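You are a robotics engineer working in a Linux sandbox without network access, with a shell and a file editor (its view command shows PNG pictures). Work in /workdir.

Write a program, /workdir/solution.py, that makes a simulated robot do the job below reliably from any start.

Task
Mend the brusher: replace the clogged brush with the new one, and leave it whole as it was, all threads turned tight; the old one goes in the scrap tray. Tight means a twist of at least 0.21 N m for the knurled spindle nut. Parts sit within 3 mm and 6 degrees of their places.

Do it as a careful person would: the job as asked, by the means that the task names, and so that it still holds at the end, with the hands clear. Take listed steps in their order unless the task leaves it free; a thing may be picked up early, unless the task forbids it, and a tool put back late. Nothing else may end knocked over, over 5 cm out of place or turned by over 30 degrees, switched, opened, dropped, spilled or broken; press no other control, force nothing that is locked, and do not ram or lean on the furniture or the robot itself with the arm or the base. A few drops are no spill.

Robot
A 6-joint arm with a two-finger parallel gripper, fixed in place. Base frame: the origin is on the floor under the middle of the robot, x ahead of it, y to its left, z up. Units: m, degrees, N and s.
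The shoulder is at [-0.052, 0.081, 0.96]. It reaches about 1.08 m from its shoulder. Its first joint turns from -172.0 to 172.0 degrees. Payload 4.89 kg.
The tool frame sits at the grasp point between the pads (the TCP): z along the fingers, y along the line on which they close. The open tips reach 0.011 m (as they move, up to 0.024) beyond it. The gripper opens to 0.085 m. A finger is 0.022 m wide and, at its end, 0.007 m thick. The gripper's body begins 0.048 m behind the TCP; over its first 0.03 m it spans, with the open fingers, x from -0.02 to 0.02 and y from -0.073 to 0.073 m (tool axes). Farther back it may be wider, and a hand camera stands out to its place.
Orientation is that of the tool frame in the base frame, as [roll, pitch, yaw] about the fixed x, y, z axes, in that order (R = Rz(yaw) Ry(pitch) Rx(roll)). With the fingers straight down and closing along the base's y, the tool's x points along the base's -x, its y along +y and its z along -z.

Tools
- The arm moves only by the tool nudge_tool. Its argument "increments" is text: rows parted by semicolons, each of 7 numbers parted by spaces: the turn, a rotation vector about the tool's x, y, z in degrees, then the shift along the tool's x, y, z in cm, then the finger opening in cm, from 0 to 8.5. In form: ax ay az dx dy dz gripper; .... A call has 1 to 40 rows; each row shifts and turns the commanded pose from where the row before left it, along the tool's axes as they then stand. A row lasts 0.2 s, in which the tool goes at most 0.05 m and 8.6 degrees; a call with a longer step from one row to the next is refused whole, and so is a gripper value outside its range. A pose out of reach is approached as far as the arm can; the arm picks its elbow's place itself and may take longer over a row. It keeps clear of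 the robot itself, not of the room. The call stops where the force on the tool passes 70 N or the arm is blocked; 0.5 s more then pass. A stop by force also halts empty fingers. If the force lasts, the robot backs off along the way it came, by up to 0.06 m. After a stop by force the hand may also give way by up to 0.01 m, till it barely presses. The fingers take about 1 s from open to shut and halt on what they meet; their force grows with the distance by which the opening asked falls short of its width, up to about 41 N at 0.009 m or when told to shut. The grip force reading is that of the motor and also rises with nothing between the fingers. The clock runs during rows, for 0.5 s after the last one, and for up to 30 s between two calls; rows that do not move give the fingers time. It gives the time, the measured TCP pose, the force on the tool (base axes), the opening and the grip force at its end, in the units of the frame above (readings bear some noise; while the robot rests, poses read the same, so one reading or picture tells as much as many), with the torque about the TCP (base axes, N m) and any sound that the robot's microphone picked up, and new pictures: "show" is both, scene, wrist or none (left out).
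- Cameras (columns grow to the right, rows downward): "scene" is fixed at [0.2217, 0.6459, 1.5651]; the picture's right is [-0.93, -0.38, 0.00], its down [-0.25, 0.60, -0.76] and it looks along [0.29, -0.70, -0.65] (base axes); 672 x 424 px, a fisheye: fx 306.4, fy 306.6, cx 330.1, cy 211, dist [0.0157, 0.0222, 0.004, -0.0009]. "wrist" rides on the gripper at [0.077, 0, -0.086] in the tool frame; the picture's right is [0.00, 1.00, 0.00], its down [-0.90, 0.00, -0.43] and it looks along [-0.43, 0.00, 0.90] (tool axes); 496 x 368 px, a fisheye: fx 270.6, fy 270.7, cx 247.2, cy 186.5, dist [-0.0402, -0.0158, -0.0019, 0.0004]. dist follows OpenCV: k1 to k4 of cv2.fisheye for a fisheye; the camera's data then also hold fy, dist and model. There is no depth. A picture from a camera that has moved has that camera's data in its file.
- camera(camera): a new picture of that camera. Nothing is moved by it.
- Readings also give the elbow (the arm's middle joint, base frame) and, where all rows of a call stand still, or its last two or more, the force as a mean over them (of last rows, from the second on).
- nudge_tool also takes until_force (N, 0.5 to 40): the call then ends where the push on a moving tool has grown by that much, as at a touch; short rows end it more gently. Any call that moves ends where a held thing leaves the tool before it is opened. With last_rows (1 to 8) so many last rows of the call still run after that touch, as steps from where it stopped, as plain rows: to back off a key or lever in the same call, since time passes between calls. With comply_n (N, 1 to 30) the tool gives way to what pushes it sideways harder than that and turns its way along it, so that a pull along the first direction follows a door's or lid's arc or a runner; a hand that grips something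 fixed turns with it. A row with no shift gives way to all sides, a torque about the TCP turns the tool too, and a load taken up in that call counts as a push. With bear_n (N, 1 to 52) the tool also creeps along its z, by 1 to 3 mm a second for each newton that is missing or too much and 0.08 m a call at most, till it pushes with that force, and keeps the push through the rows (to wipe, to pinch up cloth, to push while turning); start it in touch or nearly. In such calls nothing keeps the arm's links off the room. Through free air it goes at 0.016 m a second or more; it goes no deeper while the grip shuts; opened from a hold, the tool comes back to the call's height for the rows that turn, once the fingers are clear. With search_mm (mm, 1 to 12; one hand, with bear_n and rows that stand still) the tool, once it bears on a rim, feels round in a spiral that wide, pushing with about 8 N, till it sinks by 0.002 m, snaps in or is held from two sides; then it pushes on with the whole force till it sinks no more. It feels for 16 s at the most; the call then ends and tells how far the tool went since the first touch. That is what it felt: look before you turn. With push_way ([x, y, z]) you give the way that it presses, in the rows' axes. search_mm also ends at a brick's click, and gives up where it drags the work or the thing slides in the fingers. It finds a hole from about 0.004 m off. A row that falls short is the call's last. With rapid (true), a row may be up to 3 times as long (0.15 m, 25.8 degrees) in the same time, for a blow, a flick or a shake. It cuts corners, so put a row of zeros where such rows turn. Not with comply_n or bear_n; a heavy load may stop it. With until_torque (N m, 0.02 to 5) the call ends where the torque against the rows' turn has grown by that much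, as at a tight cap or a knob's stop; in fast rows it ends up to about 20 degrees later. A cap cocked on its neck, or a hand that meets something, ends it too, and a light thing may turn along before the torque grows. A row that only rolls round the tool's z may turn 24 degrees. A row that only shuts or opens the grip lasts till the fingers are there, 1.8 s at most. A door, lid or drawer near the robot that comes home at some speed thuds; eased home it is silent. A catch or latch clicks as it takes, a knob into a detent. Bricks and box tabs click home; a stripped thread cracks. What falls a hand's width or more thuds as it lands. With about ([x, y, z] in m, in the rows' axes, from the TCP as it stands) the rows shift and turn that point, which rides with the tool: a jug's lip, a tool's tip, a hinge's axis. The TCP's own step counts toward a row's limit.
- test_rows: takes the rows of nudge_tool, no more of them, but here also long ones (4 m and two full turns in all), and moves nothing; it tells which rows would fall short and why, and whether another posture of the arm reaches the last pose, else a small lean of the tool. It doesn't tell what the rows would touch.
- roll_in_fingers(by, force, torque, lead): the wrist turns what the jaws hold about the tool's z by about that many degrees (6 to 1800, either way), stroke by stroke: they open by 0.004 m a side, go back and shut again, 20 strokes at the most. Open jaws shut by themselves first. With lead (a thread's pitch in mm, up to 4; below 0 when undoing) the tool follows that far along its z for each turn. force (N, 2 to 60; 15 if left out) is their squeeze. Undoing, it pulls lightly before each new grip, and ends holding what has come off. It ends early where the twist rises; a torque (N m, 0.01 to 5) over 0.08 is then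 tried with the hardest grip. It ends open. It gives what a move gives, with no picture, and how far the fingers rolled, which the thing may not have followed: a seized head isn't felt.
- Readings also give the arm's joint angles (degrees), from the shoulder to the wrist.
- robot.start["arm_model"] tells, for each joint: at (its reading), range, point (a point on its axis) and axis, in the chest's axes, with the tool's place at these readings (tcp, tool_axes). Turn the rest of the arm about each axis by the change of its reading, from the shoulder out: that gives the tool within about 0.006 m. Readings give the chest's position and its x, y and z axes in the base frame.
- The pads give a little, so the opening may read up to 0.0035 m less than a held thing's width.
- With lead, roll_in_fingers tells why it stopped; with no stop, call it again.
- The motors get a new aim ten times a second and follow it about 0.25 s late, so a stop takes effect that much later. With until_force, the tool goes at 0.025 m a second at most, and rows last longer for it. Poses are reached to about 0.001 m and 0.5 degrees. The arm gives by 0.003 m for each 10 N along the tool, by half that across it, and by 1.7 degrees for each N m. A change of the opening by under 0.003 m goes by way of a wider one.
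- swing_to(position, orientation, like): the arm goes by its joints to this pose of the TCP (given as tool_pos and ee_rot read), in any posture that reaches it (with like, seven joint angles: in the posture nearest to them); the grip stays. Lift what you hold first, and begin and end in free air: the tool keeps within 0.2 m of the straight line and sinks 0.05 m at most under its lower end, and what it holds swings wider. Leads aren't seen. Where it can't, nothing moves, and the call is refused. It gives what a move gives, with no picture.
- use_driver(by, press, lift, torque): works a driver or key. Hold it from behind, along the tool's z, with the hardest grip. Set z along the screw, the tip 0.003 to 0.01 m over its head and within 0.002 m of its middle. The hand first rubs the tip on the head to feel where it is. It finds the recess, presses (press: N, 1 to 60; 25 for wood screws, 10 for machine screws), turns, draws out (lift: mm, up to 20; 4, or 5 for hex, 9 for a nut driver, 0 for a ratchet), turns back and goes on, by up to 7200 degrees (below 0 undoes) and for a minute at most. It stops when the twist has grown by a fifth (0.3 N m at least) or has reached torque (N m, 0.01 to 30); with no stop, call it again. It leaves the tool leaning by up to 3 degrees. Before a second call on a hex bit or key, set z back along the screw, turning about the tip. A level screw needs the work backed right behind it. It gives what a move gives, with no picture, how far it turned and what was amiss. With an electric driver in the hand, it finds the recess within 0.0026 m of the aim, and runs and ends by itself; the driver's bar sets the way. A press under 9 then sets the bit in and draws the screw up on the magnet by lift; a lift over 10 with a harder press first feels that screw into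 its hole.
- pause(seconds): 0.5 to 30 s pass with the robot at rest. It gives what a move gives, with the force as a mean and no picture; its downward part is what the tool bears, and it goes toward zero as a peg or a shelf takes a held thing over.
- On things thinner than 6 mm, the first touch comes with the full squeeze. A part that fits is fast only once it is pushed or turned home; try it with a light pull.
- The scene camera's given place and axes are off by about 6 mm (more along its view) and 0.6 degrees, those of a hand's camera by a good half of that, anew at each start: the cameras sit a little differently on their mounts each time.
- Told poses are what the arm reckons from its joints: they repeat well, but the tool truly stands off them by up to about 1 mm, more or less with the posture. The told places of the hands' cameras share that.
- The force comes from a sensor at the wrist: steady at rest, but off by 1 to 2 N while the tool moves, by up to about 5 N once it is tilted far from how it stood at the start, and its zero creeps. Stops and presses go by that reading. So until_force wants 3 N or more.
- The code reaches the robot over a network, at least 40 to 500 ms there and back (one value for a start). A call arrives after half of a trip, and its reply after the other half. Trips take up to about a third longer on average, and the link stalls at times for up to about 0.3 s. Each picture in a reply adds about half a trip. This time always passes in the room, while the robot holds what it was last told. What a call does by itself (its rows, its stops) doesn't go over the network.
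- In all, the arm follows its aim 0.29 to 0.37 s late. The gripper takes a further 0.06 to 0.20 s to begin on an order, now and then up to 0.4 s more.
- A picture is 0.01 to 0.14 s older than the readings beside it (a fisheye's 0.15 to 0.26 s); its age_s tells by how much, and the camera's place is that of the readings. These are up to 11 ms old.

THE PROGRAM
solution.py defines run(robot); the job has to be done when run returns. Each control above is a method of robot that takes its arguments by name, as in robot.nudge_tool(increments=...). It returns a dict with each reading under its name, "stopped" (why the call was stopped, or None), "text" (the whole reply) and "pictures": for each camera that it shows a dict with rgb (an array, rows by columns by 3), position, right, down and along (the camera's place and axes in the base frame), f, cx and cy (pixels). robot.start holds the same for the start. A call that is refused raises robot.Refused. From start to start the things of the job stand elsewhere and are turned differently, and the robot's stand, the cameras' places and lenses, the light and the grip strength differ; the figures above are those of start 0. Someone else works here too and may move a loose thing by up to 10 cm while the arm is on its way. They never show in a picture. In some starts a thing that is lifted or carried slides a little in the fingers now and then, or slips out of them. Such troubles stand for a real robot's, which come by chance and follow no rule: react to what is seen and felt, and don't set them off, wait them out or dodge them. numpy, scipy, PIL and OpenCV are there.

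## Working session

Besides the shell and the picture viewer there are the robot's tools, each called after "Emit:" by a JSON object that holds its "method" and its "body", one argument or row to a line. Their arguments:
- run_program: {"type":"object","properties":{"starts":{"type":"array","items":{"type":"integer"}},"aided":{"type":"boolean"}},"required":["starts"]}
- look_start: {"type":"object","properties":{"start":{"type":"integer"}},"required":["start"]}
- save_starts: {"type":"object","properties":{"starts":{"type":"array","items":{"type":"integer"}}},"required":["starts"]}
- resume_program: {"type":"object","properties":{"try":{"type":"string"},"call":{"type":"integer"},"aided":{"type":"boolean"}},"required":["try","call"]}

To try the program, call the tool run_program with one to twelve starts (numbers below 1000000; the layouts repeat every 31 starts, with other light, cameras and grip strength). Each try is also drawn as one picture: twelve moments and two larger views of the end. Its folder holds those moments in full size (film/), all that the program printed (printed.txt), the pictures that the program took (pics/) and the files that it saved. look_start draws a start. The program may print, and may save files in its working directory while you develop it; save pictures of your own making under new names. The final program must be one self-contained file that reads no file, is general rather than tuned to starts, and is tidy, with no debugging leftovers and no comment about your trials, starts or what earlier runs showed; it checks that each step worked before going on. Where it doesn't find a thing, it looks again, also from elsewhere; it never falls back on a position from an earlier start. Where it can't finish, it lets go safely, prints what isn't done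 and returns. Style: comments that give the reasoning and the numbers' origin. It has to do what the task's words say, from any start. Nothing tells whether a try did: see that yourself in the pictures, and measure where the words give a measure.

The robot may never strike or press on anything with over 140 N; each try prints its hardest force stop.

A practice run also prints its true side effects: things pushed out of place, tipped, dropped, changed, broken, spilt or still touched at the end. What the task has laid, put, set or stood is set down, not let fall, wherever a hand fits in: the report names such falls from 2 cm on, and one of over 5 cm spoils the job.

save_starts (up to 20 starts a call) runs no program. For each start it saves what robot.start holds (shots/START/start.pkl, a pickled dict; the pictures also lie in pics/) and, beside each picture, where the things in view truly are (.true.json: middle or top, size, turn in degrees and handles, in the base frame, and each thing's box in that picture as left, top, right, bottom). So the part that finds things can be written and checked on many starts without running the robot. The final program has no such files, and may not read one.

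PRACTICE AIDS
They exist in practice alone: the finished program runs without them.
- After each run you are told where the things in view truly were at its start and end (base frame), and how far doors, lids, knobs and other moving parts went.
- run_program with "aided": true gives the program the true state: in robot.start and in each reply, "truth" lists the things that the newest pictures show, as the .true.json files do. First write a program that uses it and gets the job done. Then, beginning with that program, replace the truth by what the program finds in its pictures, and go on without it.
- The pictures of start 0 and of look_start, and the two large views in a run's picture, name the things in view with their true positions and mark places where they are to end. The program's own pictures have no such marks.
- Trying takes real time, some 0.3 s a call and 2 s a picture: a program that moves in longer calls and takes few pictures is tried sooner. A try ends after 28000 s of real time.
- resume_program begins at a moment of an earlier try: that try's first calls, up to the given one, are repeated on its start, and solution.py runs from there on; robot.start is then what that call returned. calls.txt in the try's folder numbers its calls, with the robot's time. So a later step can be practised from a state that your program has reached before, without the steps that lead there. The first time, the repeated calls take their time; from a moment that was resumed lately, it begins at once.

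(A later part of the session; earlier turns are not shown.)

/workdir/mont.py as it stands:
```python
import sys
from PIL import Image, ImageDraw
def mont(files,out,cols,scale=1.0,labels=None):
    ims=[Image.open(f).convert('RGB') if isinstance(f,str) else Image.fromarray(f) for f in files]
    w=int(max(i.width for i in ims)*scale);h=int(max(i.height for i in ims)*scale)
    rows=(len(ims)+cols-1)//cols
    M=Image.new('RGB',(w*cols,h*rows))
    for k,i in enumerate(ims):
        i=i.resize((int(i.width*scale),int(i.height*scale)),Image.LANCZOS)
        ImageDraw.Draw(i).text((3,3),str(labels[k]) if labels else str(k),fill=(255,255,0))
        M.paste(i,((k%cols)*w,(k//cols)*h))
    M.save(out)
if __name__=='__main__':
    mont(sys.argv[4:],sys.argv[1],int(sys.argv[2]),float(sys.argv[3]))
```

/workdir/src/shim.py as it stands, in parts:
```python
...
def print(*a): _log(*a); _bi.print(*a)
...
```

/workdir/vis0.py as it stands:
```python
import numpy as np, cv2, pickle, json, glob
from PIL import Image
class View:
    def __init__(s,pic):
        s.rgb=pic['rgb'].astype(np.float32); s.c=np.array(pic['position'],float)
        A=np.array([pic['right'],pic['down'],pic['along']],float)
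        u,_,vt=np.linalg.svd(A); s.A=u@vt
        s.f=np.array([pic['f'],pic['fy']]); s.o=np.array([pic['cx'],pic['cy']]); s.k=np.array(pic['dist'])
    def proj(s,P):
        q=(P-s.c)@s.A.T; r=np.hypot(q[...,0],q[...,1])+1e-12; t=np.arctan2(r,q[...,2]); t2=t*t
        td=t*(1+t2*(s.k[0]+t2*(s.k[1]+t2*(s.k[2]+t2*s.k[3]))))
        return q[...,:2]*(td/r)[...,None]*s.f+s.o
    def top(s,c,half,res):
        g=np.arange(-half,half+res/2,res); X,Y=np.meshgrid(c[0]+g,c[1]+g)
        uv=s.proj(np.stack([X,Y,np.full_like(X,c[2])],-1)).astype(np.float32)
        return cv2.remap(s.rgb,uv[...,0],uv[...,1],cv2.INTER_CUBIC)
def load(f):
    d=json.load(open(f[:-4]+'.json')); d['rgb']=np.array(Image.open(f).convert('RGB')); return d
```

```bash
cd /workdir && cat tmp/j.sh; for s in 101 102 103 26 27 28; do echo "=== $s"; grep -n -B7 -A4 "held thing left" runs/031_start$s/log.txt | grep -v "Trying" | cut -c1-260; done
```

```text
#!/bin/sh
# condensed log
grep -v "^  #.* t=\|pic *$\|pose 1 \|<< find_\|solve_sp\|   spindle \|look_round\|>> lay_ready\|<< locate\|free_spot\|>> take\|>> set_down\|>> spot_fallen\|pulls_free" /workdir/runs/$1/log.txt | sed 's/spindle nut/nut/; s/clamp flange/fl/; s/new brush/new/; s/clogged brush/old/; s/  */ /g' | cut -c1-${2:-170}
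=== 101
209-  #143 t=308.4 n=9  p=[0.6734, 0.3121, 0.8116] e=[179.7, -0.3, -164.7] F=[-0.1, -0.2, 1.0] T=[-0.01, -0.03, 0.02] g=0.0513/0.0 j6=0.3  
210-  #144 pic 
211-<< find_part  new brush [0.6734 0.3114 0.7637] 0.0120 -> [0.6729 0.3119 0.7637]
212-  #145 t=310.7 n=3  p=[0.6727, 0.3124, 0.7996] e=[179.7, -0.3, -164.6] F=[-0.1, 0.1, 0.6] T=[-0.03, -0.02, -0.01] g=0.0513/0.0 j6=0.3  
213-  #146 t=313.4 n=8 {'until_force': 5.0} p=[0.6728, 0.3126, 0.776] e=[179.7, -0.3, -164.6] F=[0.1, 0.0, 0.4] T=[-0.04, 0.02, 0.0] g=0.0513/0.2 j6=0.3  
214-  #147 t=315.3 n=1  p=[0.6729, 0.3126, 0.7765] e=[179.7, -0.3, -164.7] F=[-0.4, 0.1, 2.1] T=[-0.07, -0.08, 0.0] g=0.0345/35.8 j6=0.3  
215-  #148 pic new [0.673, 0.313, 0.752] y-21.0 t0
216:  #149 t=319.0 n=11  p=[0.6721, 0.3123, 0.9426] e=[-179.9, -0.3, -164.6] F=[-0.1, 0.0, 0.2] T=[-0.02, 0.0, -0.02] g=0.0223/0.0 j6=0.5 stopped in row 11: the held thing left the tool; the commanded pose is now the measured one ['heard: thud']
218->> clear_hand 
219-  #150 t=321.9 n=1 {'seconds': 2.0} p=[0.6721, 0.3123, 0.9426] e=[-179.9, -0.3, -164.6] F=[-0.1, -0.2, -0.2] T=[0.0, 0.0, -0.02] g=0.0223/0.0 j6=0.5  
220-  #151 t=323.5 n=1  p=[0.6721, 0.3123, 0.9426] e=[-179.9, -0.3, -164.6] F=[0.1, 0.1, 0.1] T=[-0.03, 0.02, -0.02] g=0.0513/0.0 j6=0.5  
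221-  #152 t=325.3 n=1  p=[0.6721, 0.3123, 0.9426] e=[-179.9, -0.3, -164.6] F=[0.1, 0.0, -0.2] T=[-0.02, 0.03, 0.0] g=0.0853/0.0 j6=0.5  
--
267-   pose 1 new brush 0.30 [0.7454 0.2837 0.7517] [ 0.01 -0.01 -1.  ] 179
268-  #186 t=406.1 n=3  p=[0.7469, 0.2887, 0.7877] e=[179.7, 42.6, 68.6] F=[-0.5, 0.5, -0.6] T=[-0.01, 0.01, 0.1] g=0.0853/0.0 j6=141.8  
269-  #187 t=408.7 n=8 {'until_force': 5.0} p=[0.7476, 0.2894, 0.7643] e=[179.7, 42.6, 68.6] F=[-0.6, 0.2, -0.2] T=[0.05, -0.02, 0.1] g=0.0853/0.1 j6=141.8  
270-  #188 t=410.3 n=1  p=[0.7477, 0.2895, 0.7646] e=[179.7, 42.6, 68.6] F=[-0.6, 0.6, -0.1] T=[0.0, 0.0, 0.09] g=0.0687/34.1 j6=141.8  
271-  #189 t=413.6 n=11  p=[0.7479, 0.2894, 0.9426] e=[-179.7, 42.5, 69.0] F=[-0.4, 0.5, -1.4] T=[-0.07, 0.04, 0.07] g=0.0687/34.0 j6=141.4  
272->> set_down  [0.5932 0.2969 0.7397]
273-  #190 t=419.1 n=22  p=[0.591, 0.2861, 0.9432] e=[179.8, -60.0, 76.4] F=[2.4, -1.0, 2.4] T=[-0.32, 0.22, 0.33] g=0.0687/34.0 j6=105.0  
274:  #191 t=421.6 n=9  p=[0.5907, 0.2854, 0.8261] e=[179.7, -60.0, 76.5] F=[2.6, -1.2, 2.8] T=[-0.32, 0.25, 0.34] g=0.0583/0.1 j6=104.9 stopped in row 9: the held thing left the tool; the commanded pose is now the measured one ['heard: thud, thud']
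276->> clear_hand 
277-  #192 t=424.6 n=1 {'seconds': 2.0} p=[0.5906, 0.2855, 0.8259] e=[179.8, -60.0, 76.4] F=[2.6, -1.1, 2.2] T=[-0.25, 0.22, 0.34] g=0.0583/0.0 j6=104.9  
278-  #193 t=426.4 n=1  p=[0.5906, 0.2855, 0.8259] e=[179.8, -60.0, 76.4] F=[2.3, -1.1, 2.3] T=[-0.25, 0.2, 0.31] g=0.0853/0.1 j6=104.9  
279-  #194 t=429.0 n=8  p=[0.5906, 0.2854, 0.9423] e=[179.8, -60.0, 76.4] F=[2.6, -1.0, 2.3] T=[-0.3, 0.23, 0.33] g=0.0853/0.0 j6=104.8  
=== 102
304-  #213 t=445.1 n=10  p=[0.7669, -0.1984, 0.8014] e=[179.8, 0.0, 153.7] F=[-0.2, -0.9, 0.6] T=[0.12, -0.03, 0.02] g=0.0468/0.0 j6=0.0  
305-  #214 pic 
306-<< find_part  spindle nut [ 0.7675 -0.1989  0.7566] 0.0120 -> [ 0.7673 -0.1986  0.7566]
307-  #215 t=447.1 n=3  p=[0.7671, -0.1986, 0.789] e=[-179.7, -0.1, 153.7] F=[0.0, -0.5, 0.9] T=[0.08, -0.01, 0.02] g=0.0468/0.0 j6=0.2  
308-  #216 t=449.6 n=8 {'until_force': 5.0} p=[0.7669, -0.1987, 0.7657] e=[-179.7, -0.1, 153.7] F=[0.0, -0.9, 0.8] T=[0.13, -0.02, 0.04] g=0.0468/0.0 j6=0.2  
309-  #217 t=451.1 n=1  p=[0.7669, -0.1986, 0.7657] e=[-179.7, -0.1, 153.7] F=[0.0, -0.6, 1.2] T=[0.12, 0.0, 0.04] g=0.0316/32.3 j6=0.2  
310-  #218 pic nut [0.767, -0.199, 0.749] y55.0 t0
311:  #219 t=454.3 n=11  p=[0.7671, -0.1987, 0.9376] e=[-179.7, -0.1, 153.7] F=[0.2, -0.9, 0.1] T=[0.13, 0.01, 0.01] g=0.018/0.1 j6=0.2 stopped in row 11: the held thing left the tool; the commanded pose is now the measured one ['heard: thud, thud']
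313->> clear_hand 
314-  #220 t=457.1 n=1 {'seconds': 2.0} p=[0.7671, -0.1987, 0.9376] e=[-179.7, -0.1, 153.7] F=[0.0, -0.6, 0.5] T=[0.09, -0.02, 0.01] g=0.018/0.2 j6=0.2  
315-  #221 t=458.8 n=1  p=[0.7671, -0.1987, 0.9376] e=[-179.7, -0.1, 153.7] F=[-0.2, -0.8, 0.5] T=[0.11, -0.05, 0.02] g=0.0468/0.1 j6=0.2  
316-  #222 t=460.4 n=3  p=[0.7669, -0.1989, 0.9427] e=[-179.7, -0.1, 153.7] F=[0.1, -0.9, 0.5] T=[0.12, 0.0, -0.01] g=0.0468/0.1 j6=0.2  
=== 103
311-  #216 t=387.0 n=10  p=[0.6573, 0.357, 0.801] e=[179.8, 0.0, -160.2] F=[1.1, 0.3, -0.3] T=[-0.04, 0.16, 0.03] g=0.0467/0.0 j6=-0.1  
312-  #217 pic 
313-<< find_part  spindle nut [0.6567 0.3578 0.7565] 0.0120 -> [0.6569 0.3583 0.7565]
314-  #218 t=388.4 n=3  p=[0.6569, 0.3578, 0.7887] e=[-179.7, 0.2, -160.2] F=[0.8, 0.0, -0.3] T=[-0.01, 0.1, 0.02] g=0.0467/0.1 j6=0.1  
315-  #219 t=390.7 n=8 {'until_force': 5.0} p=[0.6572, 0.358, 0.7668] e=[-179.7, 0.2, -160.2] F=[0.6, 0.0, 0.1] T=[-0.01, 0.09, 0.03] g=0.0467/0.0 j6=0.1  
316-  #220 t=392.2 n=1  p=[0.6572, 0.358, 0.767] e=[-179.7, 0.2, -160.2] F=[0.9, 0.0, 0.5] T=[0.02, 0.11, 0.02] g=0.0312/42.2 j6=0.1  
317-  #221 pic nut [0.657, 0.358, 0.749] y-166.0 t0
318:  #222 t=394.7 n=11  p=[0.6571, 0.3582, 0.9322] e=[179.9, 0.1, -160.2] F=[0.6, -0.6, 0.1] T=[0.06, 0.09, 0.03] g=0.0179/0.1 j6=0.0 stopped in row 10: the held thing left the tool; the commanded pose is now the measured one 
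320->> clear_hand 
321-  #223 t=397.3 n=1 {'seconds': 2.0} p=[0.6571, 0.3582, 0.9317] e=[179.9, 0.0, -160.2] F=[0.6, 0.5, 0.4] T=[-0.07, 0.06, 0.0] g=0.0179/0.1 j6=0.0  
322-  #224 t=398.6 n=1  p=[0.6571, 0.3582, 0.9318] e=[179.9, 0.0, -160.2] F=[0.4, 0.8, 0.1] T=[-0.1, 0.06, 0.0] g=0.0467/0.1 j6=0.0  
323-  #225 t=399.9 n=3  p=[0.6569, 0.3579, 0.9425] e=[179.9, 0.0, -160.2] F=[1.0, 0.0, 0.4] T=[0.0, 0.13, 0.0] g=0.0467/0.1 j6=0.0  
=== 26
118-  #83 t=153.5 n=1  p=[0.7408, 0.3872, 0.9014] e=[-179.9, 0.2, 49.5] F=[1.7, -1.2, 0.5] T=[-0.04, -0.07, -0.02] g=0.0317/42.6 j6=150.3  
119-  #84 t=157.1 n=14  p=[0.7407, 0.3877, 0.9021] e=[179.9, 0.2, -10.1] F=[-0.3, 0.1, -0.2] T=[0.0, -0.05, 0.0] g=0.0317/42.9 j6=-150.1  
120-  #85 t=159.0 n=5 {'until_force': 10.0} p=[0.7406, 0.388, 0.9095] e=[179.9, 0.2, -10.2] F=[-0.1, -0.2, -1.3] T=[0.03, -0.02, 0.0] g=0.0317/42.8 j6=-150.0  
121-<< pulls_free  -> True
122-  #86 t=160.4 n=3 {'until_force': 20.0} p=[0.7408, 0.388, 0.919] e=[179.9, 0.2, -10.2] F=[-0.3, 0.2, -0.8] T=[-0.03, -0.03, 0.0] g=0.0317/42.4 j6=-150.0  
123-  #87 t=162.0 n=4  p=[0.74, 0.3877, 0.9419] e=[179.9, 0.2, -10.2] F=[0.0, 0.0, -1.1] T=[0.01, 0.01, 0.0] g=0.0317/43.1 j6=-150.0  
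124->> set_down  [0.6503 0.2947 0.7393]
125:  #88 t=166.8 n=18  p=[0.651, 0.2949, 0.9419] e=[-179.8, 0.0, -90.3] F=[0.4, 0.2, 0.2] T=[-0.02, 0.07, 0.0] g=0.0176/0.2 j6=-74.9 stopped in row 18: the held thing left the tool; the commanded pose is now the measured one ['heard: thud']
127->> clear_hand 
128-  #89 t=169.5 n=1 {'seconds': 2.0} p=[0.651, 0.2949, 0.9419] e=[-179.8, 0.0, -90.3] F=[0.5, 0.7, 0.3] T=[-0.09, 0.07, 0.01] g=0.0176/0.1 j6=-74.9  
129-  #90 t=170.9 n=1  p=[0.651, 0.2949, 0.9419] e=[-179.8, 0.0, -90.3] F=[0.3, 0.4, -0.1] T=[-0.04, 0.05, 0.01] g=0.0468/0.0 j6=-74.9  
130-  #91 t=172.5 n=1  p=[0.651, 0.2949, 0.9419] e=[-179.8, 0.0, -90.3] F=[0.5, 0.8, 0.2] T=[-0.08, 0.08, 0.01] g=0.0853/0.0 j6=-74.9  
--
200->> take  clogged brush ([0.7408 0.3877 0.868 ],19.7991,0.0000,0.0352)
201-  #139 t=261.9 n=3  p=[0.7413, 0.3873, 0.9424] e=[-180.0, 0.3, -160.2] F=[-0.1, 0.1, 0.0] T=[0.0, -0.03, 0.0] g=0.0853/0.1 j6=0.0  
202-  #140 t=263.5 n=1  p=[0.7413, 0.3873, 0.9423] e=[-180.0, 0.3, -160.2] F=[-0.2, 0.1, -0.7] T=[-0.01, -0.05, 0.0] g=0.0508/0.1 j6=0.0  
203-  #141 t=265.1 n=4  p=[0.7402, 0.3882, 0.8906] e=[-180.0, 0.3, -160.2] F=[0.3, 0.4, 0.3] T=[-0.04, 0.04, 0.01] g=0.0508/0.1 j6=0.1  
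204-  #142 t=267.5 n=8 {'until_force': 5.0} p=[0.7406, 0.3883, 0.8686] e=[-180.0, 0.3, -160.2] F=[0.5, -0.3, 0.2] T=[0.04, 0.08, 0.03] g=0.0508/0.0 j6=0.1  
205-  #143 t=269.1 n=1  p=[0.7406, 0.388, 0.869] e=[-180.0, 0.3, -160.2] F=[0.6, -0.2, 0.4] T=[-0.02, 0.04, 0.01] g=0.0353/42.0 j6=0.0  
206-  #144 t=273.1 n=16 {'until_force': 20.0} p=[0.7406, 0.388, 0.9295] e=[-180.0, 0.3, -160.2] F=[-0.2, 0.2, -0.8] T=[-0.02, -0.03, 0.0] g=0.022/0.2 j6=0.0  
207:  #145 t=274.0 n=3  p=[0.7406, 0.388, 0.9294] e=[-180.0, 0.3, -160.2] F=[0.0, 0.5, 0.2] T=[-0.07, 0.0, 0.03] g=0.022/0.0 j6=0.0 stopped in row 1: the held thing left the tool; the commanded pose is now the measured one 
209->> clear_hand 
210-  #146 t=276.6 n=1 {'seconds': 2.0} p=[0.7406, 0.388, 0.9295] e=[-180.0, 0.3, -160.2] F=[0.2, 0.2, -0.1] T=[-0.02, 0.01, 0.03] g=0.022/0.2 j6=0.0  
211-  #147 t=278.2 n=1  p=[0.7406, 0.3881, 0.9295] e=[-180.0, 0.3, -160.2] F=[-0.1, 0.4, -0.1] T=[-0.03, -0.02, 0.02] g=0.0508/0.2 j6=0.0  
212-  #148 t=279.7 n=3  p=[0.7406, 0.3881, 0.9423] e=[-180.0, 0.3, -160.2] F=[0.3, 0.0, -0.2] T=[0.02, 0.03, 0.01] g=0.0508/0.1 j6=0.0  
=== 27
146-  #101 t=193.6 n=1  p=[0.7047, 0.4234, 0.942] e=[-179.9, 0.3, -156.6] F=[0.9, -0.7, -0.2] T=[0.09, 0.12, 0.01] g=0.0553/0.1 j6=-0.1  
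147-  #102 t=195.3 n=4  p=[0.7056, 0.4239, 0.9029] e=[-179.9, 0.3, -156.6] F=[0.5, -0.7, 0.2] T=[0.12, 0.1, 0.01] g=0.0553/0.0 j6=-0.1  
148-  #103 t=197.7 n=8 {'until_force': 5.0} p=[0.7055, 0.4236, 0.8799] e=[-179.9, 0.3, -156.6] F=[0.6, -0.6, -0.2] T=[0.08, 0.09, 0.04] g=0.0553/0.0 j6=-0.1  
149-  #104 t=199.2 n=1  p=[0.7055, 0.4235, 0.8801] e=[-179.9, 0.3, -156.6] F=[0.9, -0.5, 0.7] T=[0.06, 0.14, 0.03] g=0.0388/32.7 j6=-0.1  
150-  #105 t=202.0 n=10 {'until_force': 20.0} p=[0.7055, 0.4239, 0.9168] e=[-179.9, 0.3, -156.6] F=[1.1, -0.8, -0.9] T=[0.11, 0.15, -0.01] g=0.0388/32.9 j6=-0.1  
151-  #106 t=203.6 n=4  p=[0.7056, 0.4238, 0.9419] e=[-179.9, 0.2, -156.6] F=[1.1, -0.8, -0.5] T=[0.13, 0.15, -0.01] g=0.0388/32.5 j6=-0.1  
152->> set_down  [0.5511 0.4461 0.7395]
153:  #107 t=206.4 n=8  p=[0.5516, 0.4461, 0.9433] e=[179.8, -0.2, -149.7] F=[1.2, -0.2, -0.1] T=[0.06, 0.18, 0.01] g=0.0262/0.0 j6=0.2 stopped in row 8: the held thing left the tool; the commanded pose is now the measured one ['heard: thud']
155->> clear_hand 
156-  #108 t=209.0 n=1 {'seconds': 2.0} p=[0.5516, 0.4461, 0.9434] e=[179.8, -0.2, -149.7] F=[1.1, -0.7, -0.2] T=[0.13, 0.16, 0.01] g=0.0262/0.2 j6=0.2  
157-  #109 t=210.6 n=1  p=[0.5516, 0.4462, 0.9433] e=[179.8, -0.2, -149.7] F=[1.1, -0.2, -0.2] T=[0.05, 0.16, 0.0] g=0.0553/0.1 j6=0.2  
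158-  #110 t=212.1 n=1  p=[0.5516, 0.4462, 0.9433] e=[179.8, -0.2, -149.7] F=[1.0, -0.5, -0.1] T=[0.09, 0.15, 0.01] g=0.0851/0.0 j6=0.2  
=== 28
270-  #187 t=341.7 n=10  p=[0.5478, 0.4453, 0.7972] e=[179.9, 0.1, -149.4] F=[-0.2, 0.0, 0.4] T=[0.01, -0.02, -0.01] g=0.0553/0.0 j6=0.0  
271-  #188 pic 
272-<< find_part  clamp flange [0.5477 0.4448 0.7483] 0.0120 -> [0.5469 0.445  0.7483]
273-  #189 t=343.2 n=3  p=[0.547, 0.445, 0.7853] e=[179.9, 0.1, -149.4] F=[0.4, 0.8, 0.0] T=[-0.1, 0.07, 0.01] g=0.0553/0.0 j6=0.0  
274-  #190 t=345.5 n=8 {'until_force': 5.0} p=[0.547, 0.4452, 0.7625] e=[179.9, 0.1, -149.4] F=[0.2, 0.7, 0.1] T=[-0.11, 0.01, 0.01] g=0.0553/0.1 j6=0.0  
275-  #191 t=347.0 n=1  p=[0.547, 0.4452, 0.7626] e=[179.9, 0.1, -149.4] F=[0.4, 0.4, 0.3] T=[-0.06, 0.03, 0.0] g=0.0384/31.8 j6=0.0  
276-  #192 pic fl [0.547, 0.446, 0.745] y-39.0 t0
277:  #193 t=349.3 n=11  p=[0.546, 0.4447, 0.9063] e=[179.9, 0.3, -149.4] F=[-0.7, -0.6, 1.0] T=[0.07, -0.1, 0.0] g=0.0264/0.1 j6=0.0 stopped in row 9: the held thing left the tool; the commanded pose is now the measured one 
279->> clear_hand 
280-  #194 t=351.8 n=1 {'seconds': 2.0} p=[0.5462, 0.4447, 0.9053] e=[179.9, 0.3, -149.4] F=[-0.6, -0.1, 0.6] T=[0.03, -0.09, 0.0] g=0.0264/0.1 j6=0.0  
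281-  #195 t=353.3 n=1  p=[0.5462, 0.4447, 0.9053] e=[179.9, 0.3, -149.4] F=[-0.5, 0.0, 0.3] T=[0.01, -0.08, -0.01] g=0.0553/0.0 j6=0.0  
282-  #196 t=354.8 n=4  p=[0.5463, 0.4449, 0.9398] e=[179.9, 0.3, -149.4] F=[0.7, 0.6, -0.1] T=[-0.07, 0.11, -0.01] g=0.0553/0.1 j6=0.0  
```

View /workdir/runs/031_start103/film.png

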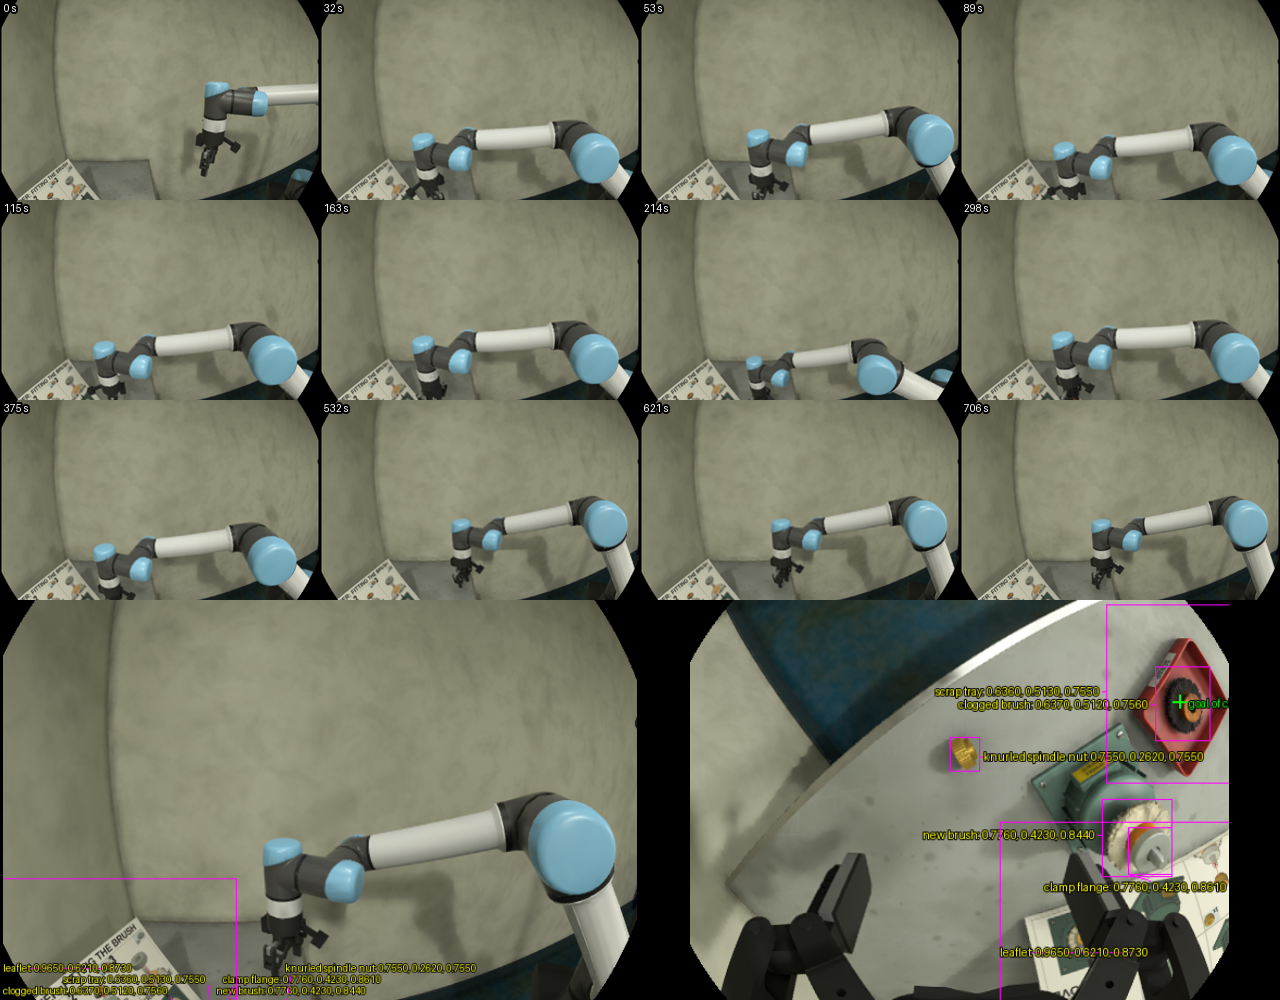

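```bash
cd /workdir && sed -n '325,420p' runs/031_start103/log.txt | cut -c1-200 | grep -v "t=.* n=1 {'seconds" | head -90
```

```text
>> screw_on  spindle nut
>> lay_ready  spindle nut
>> spot_fallen  spindle nut [0.657  0.3582 0.9127]
>> look_round  [0.657  0.3582 0.9127]
  #227 t=402.7 n=3  p=[0.6293, 0.3475, 0.9419] e=[179.9, 0.0, -160.2] F=[0.8, 0.1, 0.1] T=[-0.01, 0.13, 0.01] g=0.0847/0.0 j6=0.0  
  #229 pic nut [0.646, 0.322, 0.755] y31.0 t90
  #230 t=405.3 n=4  p=[0.6783, 0.3372, 0.943] e=[179.9, 0.0, -160.2] F=[1.1, 0.1, -0.6] T=[-0.02, 0.14, 0.01] g=0.0847/0.1 j6=-2.2  
  #231 t=407.2 n=6  p=[0.6783, 0.3372, 0.9427] e=[-179.9, 0.0, -45.3] F=[0.3, -0.2, -0.2] T=[0.02, 0.03, 0.01] g=0.0847/0.1 j6=-117.1  
  #233 pic 
  #234 t=409.8 n=4  p=[0.6599, 0.3883, 0.9426] e=[-179.9, 0.0, -45.3] F=[0.5, -0.5, -0.5] T=[0.07, 0.05, 0.01] g=0.0847/0.1 j6=-112.6  
  #235 t=412.7 n=11  p=[0.6597, 0.3883, 0.9421] e=[179.9, 0.1, 84.7] F=[0.9, -0.4, -0.4] T=[0.07, 0.12, 0.0] g=0.0847/0.0 j6=117.5  
  #237 pic 
   pose 3 spindle nut 0.22 [0.6457 0.3219 0.7556] [ 0.5  -0.87 -0.01] 90
   pose 3 spindle nut 0.22 [0.6457 0.3219 0.7556] [ 0.5  -0.87 -0.01] 90
>> look_round  [0.6457 0.3219 0.7556]
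  #238 t=425.6 n=5  p=[0.6164, 0.3127, 0.9423] e=[179.9, 0.1, 84.8] F=[0.9, 0.3, 0.2] T=[-0.04, 0.13, 0.0] g=0.0847/0.2 j6=112.5  
  #239 t=427.5 n=6  p=[0.6165, 0.3128, 0.9423] e=[-179.7, 0.1, -162.6] F=[0.2, -0.5, 0.0] T=[0.08, 0.02, 0.01] g=0.0847/0.1 j6=-0.1  
  #241 pic 
  #242 t=430.1 n=4  p=[0.6665, 0.3004, 0.9428] e=[-179.8, 0.0, -162.6] F=[0.6, -1.0, -0.1] T=[0.12, 0.08, 0.01] g=0.0847/0.0 j6=-2.4  
  #243 t=432.0 n=6  p=[0.6665, 0.3004, 0.9427] e=[179.8, -0.2, -47.6] F=[0.3, 0.2, 0.3] T=[-0.03, 0.04, 0.01] g=0.0847/0.1 j6=-117.4  
  #245 pic 
  #246 t=434.7 n=4  p=[0.6499, 0.3513, 0.9426] e=[179.8, -0.2, -47.7] F=[0.3, -0.2, 0.2] T=[0.04, 0.02, 0.01] g=0.0847/0.0 j6=-112.7  
  #247 t=437.6 n=11  p=[0.6498, 0.3513, 0.9427] e=[-179.9, -0.2, 82.1] F=[0.3, -0.6, 0.2] T=[0.09, 0.03, 0.02] g=0.0847/0.1 j6=117.3  
  #249 pic 
   pose 3 spindle nut 0.19 [0.6463 0.321  0.7535] [ 0.49 -0.61  0.63] 51
<< spot_fallen  spindle nut [0.657  0.3582 0.9127] -> (1.1735,([0.6463 0.321  0.7535],[ 0.4852 -0.611   0.6255]))
<< locate  spindle nut -> ([0.6463 0.321  0.7535],[ 0.4852 -0.611   0.6255])
  #250 t=446.6 n=25  p=[0.6969, 0.3466, 0.9426] e=[179.8, -0.2, -162.1] F=[1.1, -0.8, 0.3] T=[0.11, 0.14, 0.0] g=0.0847/0.1 j6=-0.1  
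  #251 pic 
<< free_spot  spindle nut -> [0.7569 0.2665 0.7395]
<< choose_grip  spindle nut [0.7569 0.2665 0.7395] -> ([0.6549 0.3101 0.7651],-51.5446,-50.0000,0.0310)
>> take  spindle nut ([0.6549 0.3101 0.7651],-51.5446,-50.0000,0.0310)
  #252 t=452.9 n=3  p=[0.6968, 0.3466, 0.9425] e=[179.8, -0.2, -162.1] F=[1.0, -0.4, 0.1] T=[0.07, 0.14, 0.01] g=0.0847/0.0 j6=-0.1  
  #253 t=456.8 n=16  p=[0.6552, 0.3102, 0.9421] e=[-180.0, 0.2, 128.6] F=[0.3, -0.9, -0.6] T=[0.14, 0.04, 0.02] g=0.0847/0.0 j6=67.5  
  #254 t=459.9 n=12  p=[0.6549, 0.3101, 0.9424] e=[-180.0, -50.0, 128.4] F=[-1.2, 0.7, -2.1] T=[0.06, 0.01, -0.02] g=0.0847/0.1 j6=41.6  
  #255 t=461.4 n=1  p=[0.6549, 0.3101, 0.9424] e=[-180.0, -50.0, 128.4] F=[-1.4, 0.5, -2.4] T=[0.11, 0.02, -0.06] g=0.0467/0.0 j6=41.6  
  #256 t=469.3 n=36 {'until_force': 6.0} p=[0.6555, 0.3096, 0.802] e=[-180.0, -50.0, 128.4] F=[-0.8, 0.1, -2.2] T=[0.12, 0.06, -0.02] g=0.0467/0.1 j6=41.5  
  #257 t=470.6 n=3  p=[0.6555, 0.3095, 0.8022] e=[-180.0, -50.0, 128.4] F=[-1.0, 0.3, -1.8] T=[0.08, 0.01, -0.04] g=0.0467/0.2 j6=41.5  
  #258 pic 
   pose 1 spindle nut 0.23 [0.6473 0.3205 0.7546] [ 0.38 -0.85  0.36] 69
  #259 t=472.1 n=3  p=[0.6552, 0.3104, 0.7879] e=[-179.9, -50.0, 128.4] F=[-1.3, 0.6, -1.6] T=[0.03, -0.03, -0.01] g=0.0467/0.1 j6=41.6  
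  #260 t=474.4 n=8 {'until_force': 5.0} p=[0.6553, 0.3105, 0.765] e=[-180.0, -50.0, 128.4] F=[-1.1, 0.2, -2.6] T=[0.16, 0.06, -0.04] g=0.0467/0.1 j6=41.6  
  #261 t=475.9 n=1  p=[0.6552, 0.3105, 0.765] e=[-179.9, -50.0, 128.4] F=[-1.5, -0.1, -2.0] T=[0.09, 0.0, -0.05] g=0.0319/42.0 j6=41.6  
  #262 t=478.8 n=11  p=[0.6546, 0.3097, 0.9424] e=[-179.9, -50.0, 128.4] F=[-1.6, 0.3, -3.0] T=[0.1, -0.03, -0.11] g=0.0319/42.2 j6=41.5  
>> set_down  [0.7569 0.2665 0.7395]
  #263 t=482.0 n=12  p=[0.7572, 0.2664, 0.943] e=[179.9, -0.2, 130.5] F=[0.0, -0.3, -1.1] T=[0.04, -0.01, 0.0] g=0.0319/41.3 j6=60.0  
  #264 t=484.5 n=9  p=[0.7575, 0.2664, 0.8084] e=[179.6, 0.2, 130.5] F=[-0.2, -1.0, 0.1] T=[0.12, -0.03, 0.02] g=0.0319/41.8 j6=60.1  
  #265 t=490.2 n=26 {'until_force': 4.0} p=[0.7578, 0.2664, 0.7639] e=[179.6, 0.2, 130.5] F=[0.7, 0.3, -0.2] T=[-0.03, 0.04, 0.02] g=0.03/41.8 j6=60.1 stopped in row 26: the force on the tool changed 
  #266 t=491.5 n=1  p=[0.7578, 0.2663, 0.7639] e=[179.6, 0.2, 130.5] F=[0.4, -0.2, -0.6] T=[0.02, 0.05, 0.02] g=0.0471/0.1 j6=60.1  
  #267 t=494.4 n=11  p=[0.758, 0.2671, 0.9423] e=[-179.9, 0.2, 130.5] F=[0.2, -0.6, -0.8] T=[0.07, 0.02, 0.0] g=0.0471/0.1 j6=60.2  
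  #268 t=495.9 n=1  p=[0.758, 0.2671, 0.9422] e=[-179.9, 0.2, 130.5] F=[-0.2, -0.8, -0.5] T=[0.1, -0.03, 0.0] g=0.0851/0.1 j6=60.2  
>> screw_on  spindle nut
>> lay_ready  spindle nut
  #269 t=499.4 n=14  p=[0.7573, 0.2662, 0.942] e=[-180.0, 0.2, -169.4] F=[0.3, -0.4, 0.2] T=[0.07, 0.03, 0.01] g=0.0851/0.0 j6=-0.1  
  #270 pic nut [0.755, 0.262, 0.755] y40.0 t90
<< find_part  spindle nut [0.7579 0.2665 0.7565] 0.3000 -> [0.7584 0.2579 0.7565]
<< locate  spindle nut -> ([0.7584 0.2579 0.748 ],[0. 0. 1.])
>> put_on_spindle  spindle nut 171.2966
>> take  spindle nut ([0.7584 0.2579 0.7662],9.9001,0.0000,0.0310)
  #271 t=501.0 n=3  p=[0.7585, 0.2584, 0.9429] e=[-179.7, -0.2, -169.9] F=[0.2, -0.1, 0.2] T=[0.02, 0.02, 0.01] g=0.0851/0.0 j6=-0.1  
  #272 t=502.5 n=1  p=[0.7585, 0.2585, 0.9429] e=[-179.7, -0.2, -169.9] F=[0.2, -0.3, -0.1] T=[0.03, 0.03, 0.02] g=0.0471/0.1 j6=-0.1  
  #273 t=505.2 n=10  p=[0.7584, 0.2583, 0.8011] e=[-179.9, 0.1, -169.9] F=[0.5, 0.1, 0.1] T=[-0.02, 0.06, 0.03] g=0.0471/0.0 j6=-0.2  
  #274 pic 
<< find_part  spindle nut [0.7584 0.2579 0.7565] 0.0120 -> None
Trying again: the spindle nut is no longer where it was.
>> clear_hand 
  #276 t=508.7 n=1  p=[0.7583, 0.2583, 0.8011] e=[-179.9, 0.1, -169.9] F=[0.5, 0.2, 0.3] T=[-0.02, 0.06, 0.02] g=0.0471/0.0 j6=-0.2  
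  #277 t=511.4 n=10  p=[0.7583, 0.2578, 0.9424] e=[-179.9, 0.1, -169.9] F=[0.8, -0.1, 0.4] T=[0.01, 0.11, 0.0] g=0.0471/0.0 j6=-0.2  
  #278 t=512.9 n=1  p=[0.7583, 0.2577, 0.9424] e=[179.6, -0.1, -169.9] F=[0.7, -0.1, 0.1] T=[0.02, 0.1, 0.0] g=0.0851/0.0 j6=-0.4  
>> screw_on  spindle nut
>> lay_ready  spindle nut
  #279 t=514.2 n=3  p=[0.7583, 0.2577, 0.9424] e=[179.6, -0.1, -170.4] F=[0.8, 0.2, 0.2] T=[-0.03, 0.11, 0.0] g=0.0851/0.0 j6=0.1  
  #280 pic 
<< find_part  spindle nut [0.7584 0.2579 0.7565] 0.3000 -> [0.7567 0.2596 0.7565]
<< locate  spindle nut -> ([0.7567 0.2596 0.748 ],[0. 0. 1.])
>> put_on_spindle  spindle nut 171.2966
>> take  spindle nut ([0.7567 0.2596 0.7662],10.0568,0.0000,0.0310)
  #281 t=515.8 n=3  p=[0.757, 0.2596, 0.9424] e=[-179.9, 0.1, -169.9] F=[1.2, -0.2, -0.4] T=[0.02, 0.15, 0.01] g=0.0851/0.1 j6=-0.1  
  #282 t=517.3 n=1  p=[0.757, 0.2596, 0.9425] e=[-180.0, 0.1, -169.9] F=[1.0, -0.4, -0.3] T=[0.06, 0.12, 0.01] g=0.0471/0.0 j6=-0.1  
  #283 t=520.0 n=10  p=[0.7564, 0.2596, 0.8016] e=[-180.0, -0.1, -169.9] F=[0.6, -0.6, 0.6] T=[0.07, 0.07, 0.02] g=0.0471/0.2 j6=0.0  
  #284 pic 
<< find_part  spindle nut [0.7567 0.2596 0.7565] 0.0120 -> None
Trying again: the spindle nut is no longer where it was.
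>> clear_hand 
  #286 t=523.5 n=1  p=[0.7564, 0.2596, 0.8016] e=[-180.0, -0.1, -169.9] F=[0.8, -0.7, -0.2] T=[0.09, 0.1, 0.02] g=0.0471/0.1 j6=0.0  
  #287 t=526.2 n=10  p=[0.7564, 0.2596, 0.9428] e=[-180.0, -0.1, -169.9] F=[0.1, -0.7, 0.1] T=[0.09, 0.01, 0.0] g=0.0471/0.1 j6=0.0  
  #288 t=527.7 n=1  p=[0.7564, 0.2596, 0.9428] e=[-180.0, -0.1, -169.9] F=[-0.1, -0.3, 0.2] T=[0.05, -0.04, 0.0] g=0.0851/0.0 j6=0.0  
>> screw_on  spindle nut
```

```bash
cd /workdir && sh tmp/j.sh 031_start101 170 | tail -40; echo; sh tmp/j.sh 031_start102 170 | tail -30
```

```text
 #2 pic new [0.673, 0.312, 0.752] y-21.0 t0; fl [0.6, 0.458, 0.861] y-45.0 t0; nut [0.6, 0.458, 0.874] y-45.0 t0; old [0.6, 0.458, 0.844] y-45.0 t0
 #4 pic tray [0.409, 0.598, 0.755] y-76.0 t0
<< choose_grip nut [0.5092 0.3649 0.7397] -> ([0.5994 0.4583 0.8923],29.4280,0.0000,0.0310)
 #96 pic nut [0.51, 0.365, 0.748] y94.0 t0
<< choose_grip fl [0.4412 0.4489 0.7397] -> ([0.5994 0.4583 0.8799],29.4280,0.0000,0.0390)
 #115 pic fl [0.442, 0.449, 0.745] y-36.0 t0
>> scrap old
<< choose_grip old [0.4119 0.5991 0.7437] -> ([0.5994 0.4583 0.8684],29.4280,0.0000,0.0352)
 #128 pic old [0.412, 0.599, 0.917] y-26.0 t0
>> scrap old
 #136 pic old [0.413, 0.6, 0.756] y-25.0 t0
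>> fit new
>> put_on_spindle new 29.4280
 #148 pic new [0.673, 0.313, 0.752] y-21.0 t0
Trying again: stopped in row 11: the held thing left the tool; the commanded pose is now the measured one.
>> clear_hand 
>> fit new
 #156 pic new [0.745, 0.283, 0.752] y175.0 t180
 pose 3 new 0.41 [0.7456 0.2848 0.7536] [ 0.13 0.19 -0.97] 167
 pose 3 new 0.43 [0.7456 0.2845 0.7539] [ 0.06 0.16 -0.99] 170
<< spot_fallen new [0.6718 0.3122 0.9178] -> (2.7072,([0.7456 0.2845 0.7539],[ 0.0603 0.1553 -0.986 ]))
<< choose_grip new [0.5932 0.2969 0.7397] -> ([0.7472 0.2886 0.7645],-111.2134,42.5000,0.0710)
Trying again: stopped in row 9: the held thing left the tool; the commanded pose is now the measured one.
>> clear_hand 
>> fit new
 #199 pic new [-0.443, -0.367, 0.012] y133.0 t180
<< spot_fallen new [0.5934 0.2968 0.8229] -> (0.0000,None)
<< spot_fallen new [0.6334 0.2106 0.7397] -> (0.0000,None)
<< spot_fallen new [0.4715 0.3317 0.7397] -> (0.0000,None)
<< spot_fallen new [0.5639 0.4231 0.7397] -> (0.0000,None)
<< spot_fallen new [0.7401 0.3161 0.7397] -> (0.0000,None)
<< spot_fallen new [0.8315 0.2237 0.7397] -> (0.0000,None)
<< spot_fallen new [0.3521 0.495 0.7397] -> (0.0000,None)
<< spot_fallen new [0.4588 0.6005 0.7397] -> (0.0000,None)
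<< spot_fallen new [0.3533 0.7071 0.7397] -> (0.0000,None)
Stopped: the new was not found. Not done: fit the new brush; fit the flange; screw the nut on tight; see that the old is still in the tray.
>> clear_hand 
END clock 693.9 calls 306

>> is_seated new
>> fit fl
 #184 pic new [0.898, -0.201, 0.844] y-107.0 t0
>> put_on_spindle fl -22.3490
 #192 pic fl [0.775, -0.095, 0.745] y-88.0 t0
>> is_seated fl
>> screw_on nut
 #210 pic fl [0.898, -0.2, 0.861] y-93.0 t0
>> put_on_spindle nut 127.6510
 #218 pic nut [0.767, -0.199, 0.749] y55.0 t0
Trying again: stopped in row 11: the held thing left the tool; the commanded pose is now the measured one.
>> clear_hand 
>> screw_on nut
 #226 pic nut [0.66, -0.042, 0.008] y-155.0 t180
 pose 3 nut 0.03 [ 0.8566 -0.1926 0.7566] [ 0.91 -0.17 0.37] 68
<< spot_fallen nut [ 0.7681 -0.1993 0.92 ] -> (0.2062,([ 0.8566 -0.1926 0.7566],[ 0.913 -0.1724 0.3698]))
 pose 3 nut 0.04 [ 0.8541 -0.1916 0.764 ] [ 0.91 -0.19 0.38] 68
<< spot_fallen nut [ 0.718 -0.1987 0.7396] -> (0.2209,([ 0.8541 -0.1916 0.764 ],[ 0.9071 -0.1862 0.3776]))
<< spot_fallen nut [ 0.848 -0.1995 0.7396] -> (0.0000,None)
 pose 3 nut 0.03 [ 0.8484 -0.1946 0.754 ] [-0.95 0.02 -0.33] 109
<< spot_fallen nut [ 0.7468 -0.3989 0.7396] -> (0.1826,([ 0.8484 -0.1946 0.754 ],[-0.9454 0.0208 -0.3253]))
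<< spot_fallen nut [0.7492 0.0011 0.7396] -> (0.0000,None)
<< spot_fallen nut [ 0.8968 -0.3998 0.7396] -> (0.0000,None)
<< spot_fallen nut [8.992e-01 2.000e-04 7.396e-01] -> (0.0000,None)
<< spot_fallen nut [ 0.896 -0.5298 0.7396] -> (0.0000,None)
 pose 3 nut 0.11 [0.8268 0.262 0.7436] [-0.98 -0.14 0.14] 82
<< spot_fallen nut [0.9002 0.1502 0.7396] -> (0.0000,([0.8268 0.262 0.7436],[-0.9808 -0.1384 0.1377]))
Stopped: the nut was not found. Not done: screw the nut on tight; see that the old is still in the tray.
>> clear_hand 
END clock 800.0 calls 381
```

```bash
cd /workdir && cat > tmp/falls.py <<'EOF'
import re,glob,numpy as np
rows=[]
for f in sorted(glob.glob('runs/02[4-6]_start*/log.txt')+glob.glob('runs/03[1-9]_start*/log.txt')):
    L=open(f).read().split('\n'); part=None; sp=None
    for i,l in enumerate(L):
        m=re.match(r'\s+spindle \[(.*?)\]',l)
        if m: sp=np.array(m.group(1).split(),float)
        m=re.match(r'>> take\s+(\w+ \w+)',l)
        if m: part={'spindle nut':'nut','clamp flange':'fl','new brush':'new','clogged brush':'old'}[m.group(1)]
        if l.startswith('Trying again') and ('left the tool' in l or 'slipped' in l):
            k=i-1
            while 'p=[' not in L[k]: k-=1
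            p=np.array(eval(re.search(r'p=(\[.*?\])',L[k]).group(1))); e=eval(re.search(r'e=(\[.*?\])',L[k]).group(1))
            end=None
            for l2 in L[i:]:
                m=re.search(r'pic.*?\b'+part+r' (\[.*?\]) y(\S+) t(\d+)',l2)
                if m: end=np.array(eval(m.group(1))); tilt=m.group(3); break
                if l2.startswith('>> take'): break
            fac=45 if sp[1]>0.2 else 0
            if sp[1]<-0.3: fac=-45
            w=lambda a:np.array([np.cos(np.radians(a)),np.sin(np.radians(a)),0])
            b=lambda q:np.round([(q-sp)@w(fac),(q-sp)@w(fac+90)],3)
            print(f[5:-8],part,'sp',np.round(sp[:2],2),'hand',b(p),'z',round(p[2],3),'pitch',e[1],'->',None if end is None else (b(end),end[2],tilt,round(float(np.linalg.norm((end-p)[:2])),3)))
EOF
python3 tmp/falls.py; ls shots | head -50; ls
```

```text
024_start2 new sp [0.74 0.46] hand [-0.078 -0.114] z 0.942 pitch 0.0 -> (array([-0.079, -0.115]), np.float64(0.752), '0', 0.001)
025_start13 fl sp [0.71 0.42] hand [-0.123  0.1  ] z 0.92 pitch -0.1 -> (array([-0.1  ,  0.162]), np.float64(0.745), '180', 0.066)
025_start3 nut sp [0.74 0.39] hand [-0.13  -0.001] z 0.808 pitch -0.1 -> (array([-0.077,  0.03 ]), np.float64(0.75), '9', 0.062)
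025_start3 old sp [0.74 0.39] hand [-0.  0.] z 0.893 pitch 0.1 -> (array([0., 0.]), np.float64(0.844), '0', 0.001)
025_start4 new sp [0.74 0.46] hand [-0.009 -0.255] z 0.918 pitch 4.8 -> (array([ 0.004, -0.239]), np.float64(0.752), '0', 0.02)
025_start4 new sp [0.74 0.46] hand [ 0.003 -0.238] z 0.941 pitch 5.1 -> (array([ 0.005, -0.238]), np.float64(0.752), '0', 0.001)
025_start9 new sp [ 0.9 -0.2] hand [-0.145 -0.152] z 0.889 pitch -0.4 -> (array([-0.146, -0.161]), np.float64(0.752), '0', 0.009)
025_start9 new sp [ 0.9 -0.2] hand [-0.147 -0.161] z 0.901 pitch 0.1 -> (array([-0.14 , -0.156]), np.float64(0.752), '0', 0.008)
026_start19 nut sp [0.63 0.49] hand [-0. -0.] z 0.943 pitch -0.2 -> (array([0.001, 0.   ]), np.float64(0.885), '0', 0.001)
026_start19 fl sp [0.63 0.49] hand [-0.  0.] z 0.904 pitch 0.0 -> (array([-0.   , -0.001]), np.float64(0.861), '0', 0.001)
026_start20 new sp [0.74 0.53] hand [-0.116 -0.124] z 0.931 pitch 0.0 -> (array([-0.115, -0.118]), np.float64(0.752), '0', 0.007)
026_start24 nut sp [0.74 0.39] hand [-0.13  -0.003] z 0.942 pitch 0.0 -> (array([-0.073,  0.019]), np.float64(0.753), '32', 0.062)
026_start25 new sp [0.74 0.39] hand [-0.063 -0.134] z 0.918 pitch 0.1 -> (array([-0.064, -0.134]), np.float64(0.752), '0', 0.001)
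026_start25 new sp [0.74 0.39] hand [-0.064 -0.134] z 0.888 pitch -0.1 -> (array([-0.065, -0.132]), np.float64(0.752), '0', 0.002)
026_start3 new sp [0.74 0.39] hand [ 0.054 -0.146] z 0.894 pitch -0.1 -> (array([ 0.059, -0.139]), np.float64(0.752), '0', 0.009)
031_start101 new sp [0.6  0.46] hand [-0.052 -0.155] z 0.943 pitch -0.3 -> (array([-0.021, -0.227]), np.float64(0.752), '180', 0.079)
031_start101 new sp [0.6  0.46] hand [-0.128 -0.116] z 0.826 pitch -60.0 -> (array([-1.321,  0.154]), np.float64(0.012), '180', 1.222)
031_start102 nut sp [ 0.9 -0.2] hand [-0.131  0.001] z 0.938 pitch -0.1 -> (array([-0.238,  0.158]), np.float64(0.008), '180', 0.19)
031_start103 nut sp [0.78 0.42] hand [-0.13   0.038] z 0.932 pitch 0.1 -> (array([-0.163,  0.021]), np.float64(0.755), '90', 0.038)
031_start26 nut sp [0.74 0.39] hand [-0.129 -0.002] z 0.942 pitch 0.0 -> (array([-0.128, -0.004]), np.float64(0.748), '0', 0.002)
031_start26 old sp [0.74 0.39] hand [0. 0.] z 0.929 pitch 0.3 -> (array([0., 0.]), np.float64(0.844), '0', 0.0)
031_start27 fl sp [0.71 0.42] hand [-0.093  0.125] z 0.943 pitch -0.2 -> (array([-0.092,  0.089]), np.float64(0.745), '0', 0.036)
031_start28 fl sp [0.71 0.42] hand [-0.097  0.128] z 0.906 pitch 0.3 -> (array([-0.1  ,  0.129]), np.float64(0.745), '0', 0.003)
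0
1
10
11
12
13
14
15
16
17
18
19
2
20
21
22
23
24
25
26
27
28
29
3
30
4
5
6
7
8
9
build.sh
lib0.py
lst.py
mont.py
pics
runs
shots
solution.py
src
start0
tmp
vis0.py
```

```bash
cd /workdir && ls runs/031_start102/pics | head -8; ls runs/031_start102/pics | wc -l; cat tmp/show.py | head -40; cat tmp/replay.py | head -50; python3 - <<'EOF'
import json,glob,numpy as np
# bench coordinates of tray, new brush, leaflet in all layouts
import pickle
for s in range(31):
    fs=glob.glob(f'/workdir/shots/{s}/*.true.json')+glob.glob(f'/workdir/shots/{s}/pics/*.true.json')
    if s==0: print(fs); print(open(fs[0]).read()[:600])
EOF
```

```text
000_scene.json
000_scene.png
000_wrist.json
000_wrist.png
002_wrist.json
002_wrist.png
005_wrist.json
005_wrist.png
146
"""show.py RUN x y z call... : crops round a place"""
import sys; sys.path.insert(0,'/workdir/tmp')
from replay import *
def crops(run,p,lo,hi,half=70):
    out=[]
    for f in frames(run):
        if lo<=f['call']<=hi:
            u=f['get']().project(np.array(p)).astype(int); im=np.pad(np.array(load(f['file'])['rgb']),((300,300),(300,300),(0,0)))
            out.append((im[u[1]+300-half:u[1]+300+half,u[0]+300-half:u[0]+300+half],f"{run[-2:]}#{f['call']}"))
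    return out
if __name__=='__main__':
    al=crops('028_start8',[0.506,0.52,0.759],387,407)+crops('028_start12',[0.592,0.439,0.759],281,301)
    mont([a for a,b in al],'tmp/m.png',6,1.7,[b for a,b in al])
import sys,re,glob,json,numpy as np,pickle
sys.path[:0]=['/workdir','/workdir/src']
import main
from main import *
from vis0 import load
from mont import mont
def frames(run):
    """yield dict(call,file,arm,view,lines after)"""
    import os
    L=open(f'/workdir/runs/{run}/'+('log.txt' if os.path.exists(f'/workdir/runs/{run}/log.txt') else 'printed.txt')).read().split('\n')
    fs=sorted(glob.glob(f"/workdir/runs/{run}/pics/*.png"),key=lambda f:int(f.split("/")[-1].split("_")[0])); fs=[f for f in fs if not f.split('/')[-1].startswith('000_')]
    st=int(run.split('start')[1])%31
    class R: start=pickle.load(open(f'/workdir/shots/{st}/start.pkl','rb'))
    R.start=dict(R.start); R.start['pictures']={'wrist':load(f'/workdir/runs/{run}/pics/000_wrist.png')}
    arm=Arm(R); k=0; spindle=None
    for i,l in enumerate(L):
        m=re.search(r'p=(\[.*?\]) e=(\[.*?\]).* g=([\d.]+)',l)
        if m: arm.reading={'tool_pos':eval(m[1]),'ee_rot':eval(m[2]),'finger_gap':float(m[3])}
        m=re.match(r'   spindle \[(.*?)\] mount \[(.*?)\] \[(.*?)\]',l)
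        if m: spindle=np.array(m[1].split(),float); arm.mount=np.r_[np.array(m[2].split(),float)/1000,np.radians(np.array(m[3].split(),float))]
        m=re.match(r'\s+#(\d+) pic',l)
        if m:
            f=fs[k];k+=1
            if 'wrist' in f: yield dict(call=int(m[1]),file=f,arm=arm,get=lambda f=f: arm.look(load(f)),line=l,next=L[i+1],spindle=spindle)
PARTS={p.name:p for p in (NUT,FLANGE,OLD_BRUSH,NEW_BRUSH)}
['/workdir/shots/0/pics/000_wrist.true.json', '/workdir/shots/0/pics/000_scene.true.json']
{"time_s": 0.0, "things": [{"name": "new brush", "centre": [0.773, 0.413, 0.752], "size": [0.071, 0.071, 0.024], "yaw": -49.0, "tilt": 0, "foot_top_z": [0.74, 0.764], "box": [201, 290, 215, 308]}, {"name": "clamp flange", "centre": [0.67, 0.458, 0.861], "size": [0.04, 0.038, 0.01], "yaw": -45.0, "tilt": 0, "foot_top_z": [0.856, 0.866], "box": [218, 302, 236, 313]}, {"name": "knurled spindle nut", "centre": [0.67, 0.458, 0.874], "size": [0.032, 0.03, 0.017], "yaw": -45.0, "tilt": 0, "foot_top_z": [0.866, 0.883], "box": [220, 308, 235, 320]}, {"name": "clogged brush", "centre": [0.67, 0.458, 0.8
```

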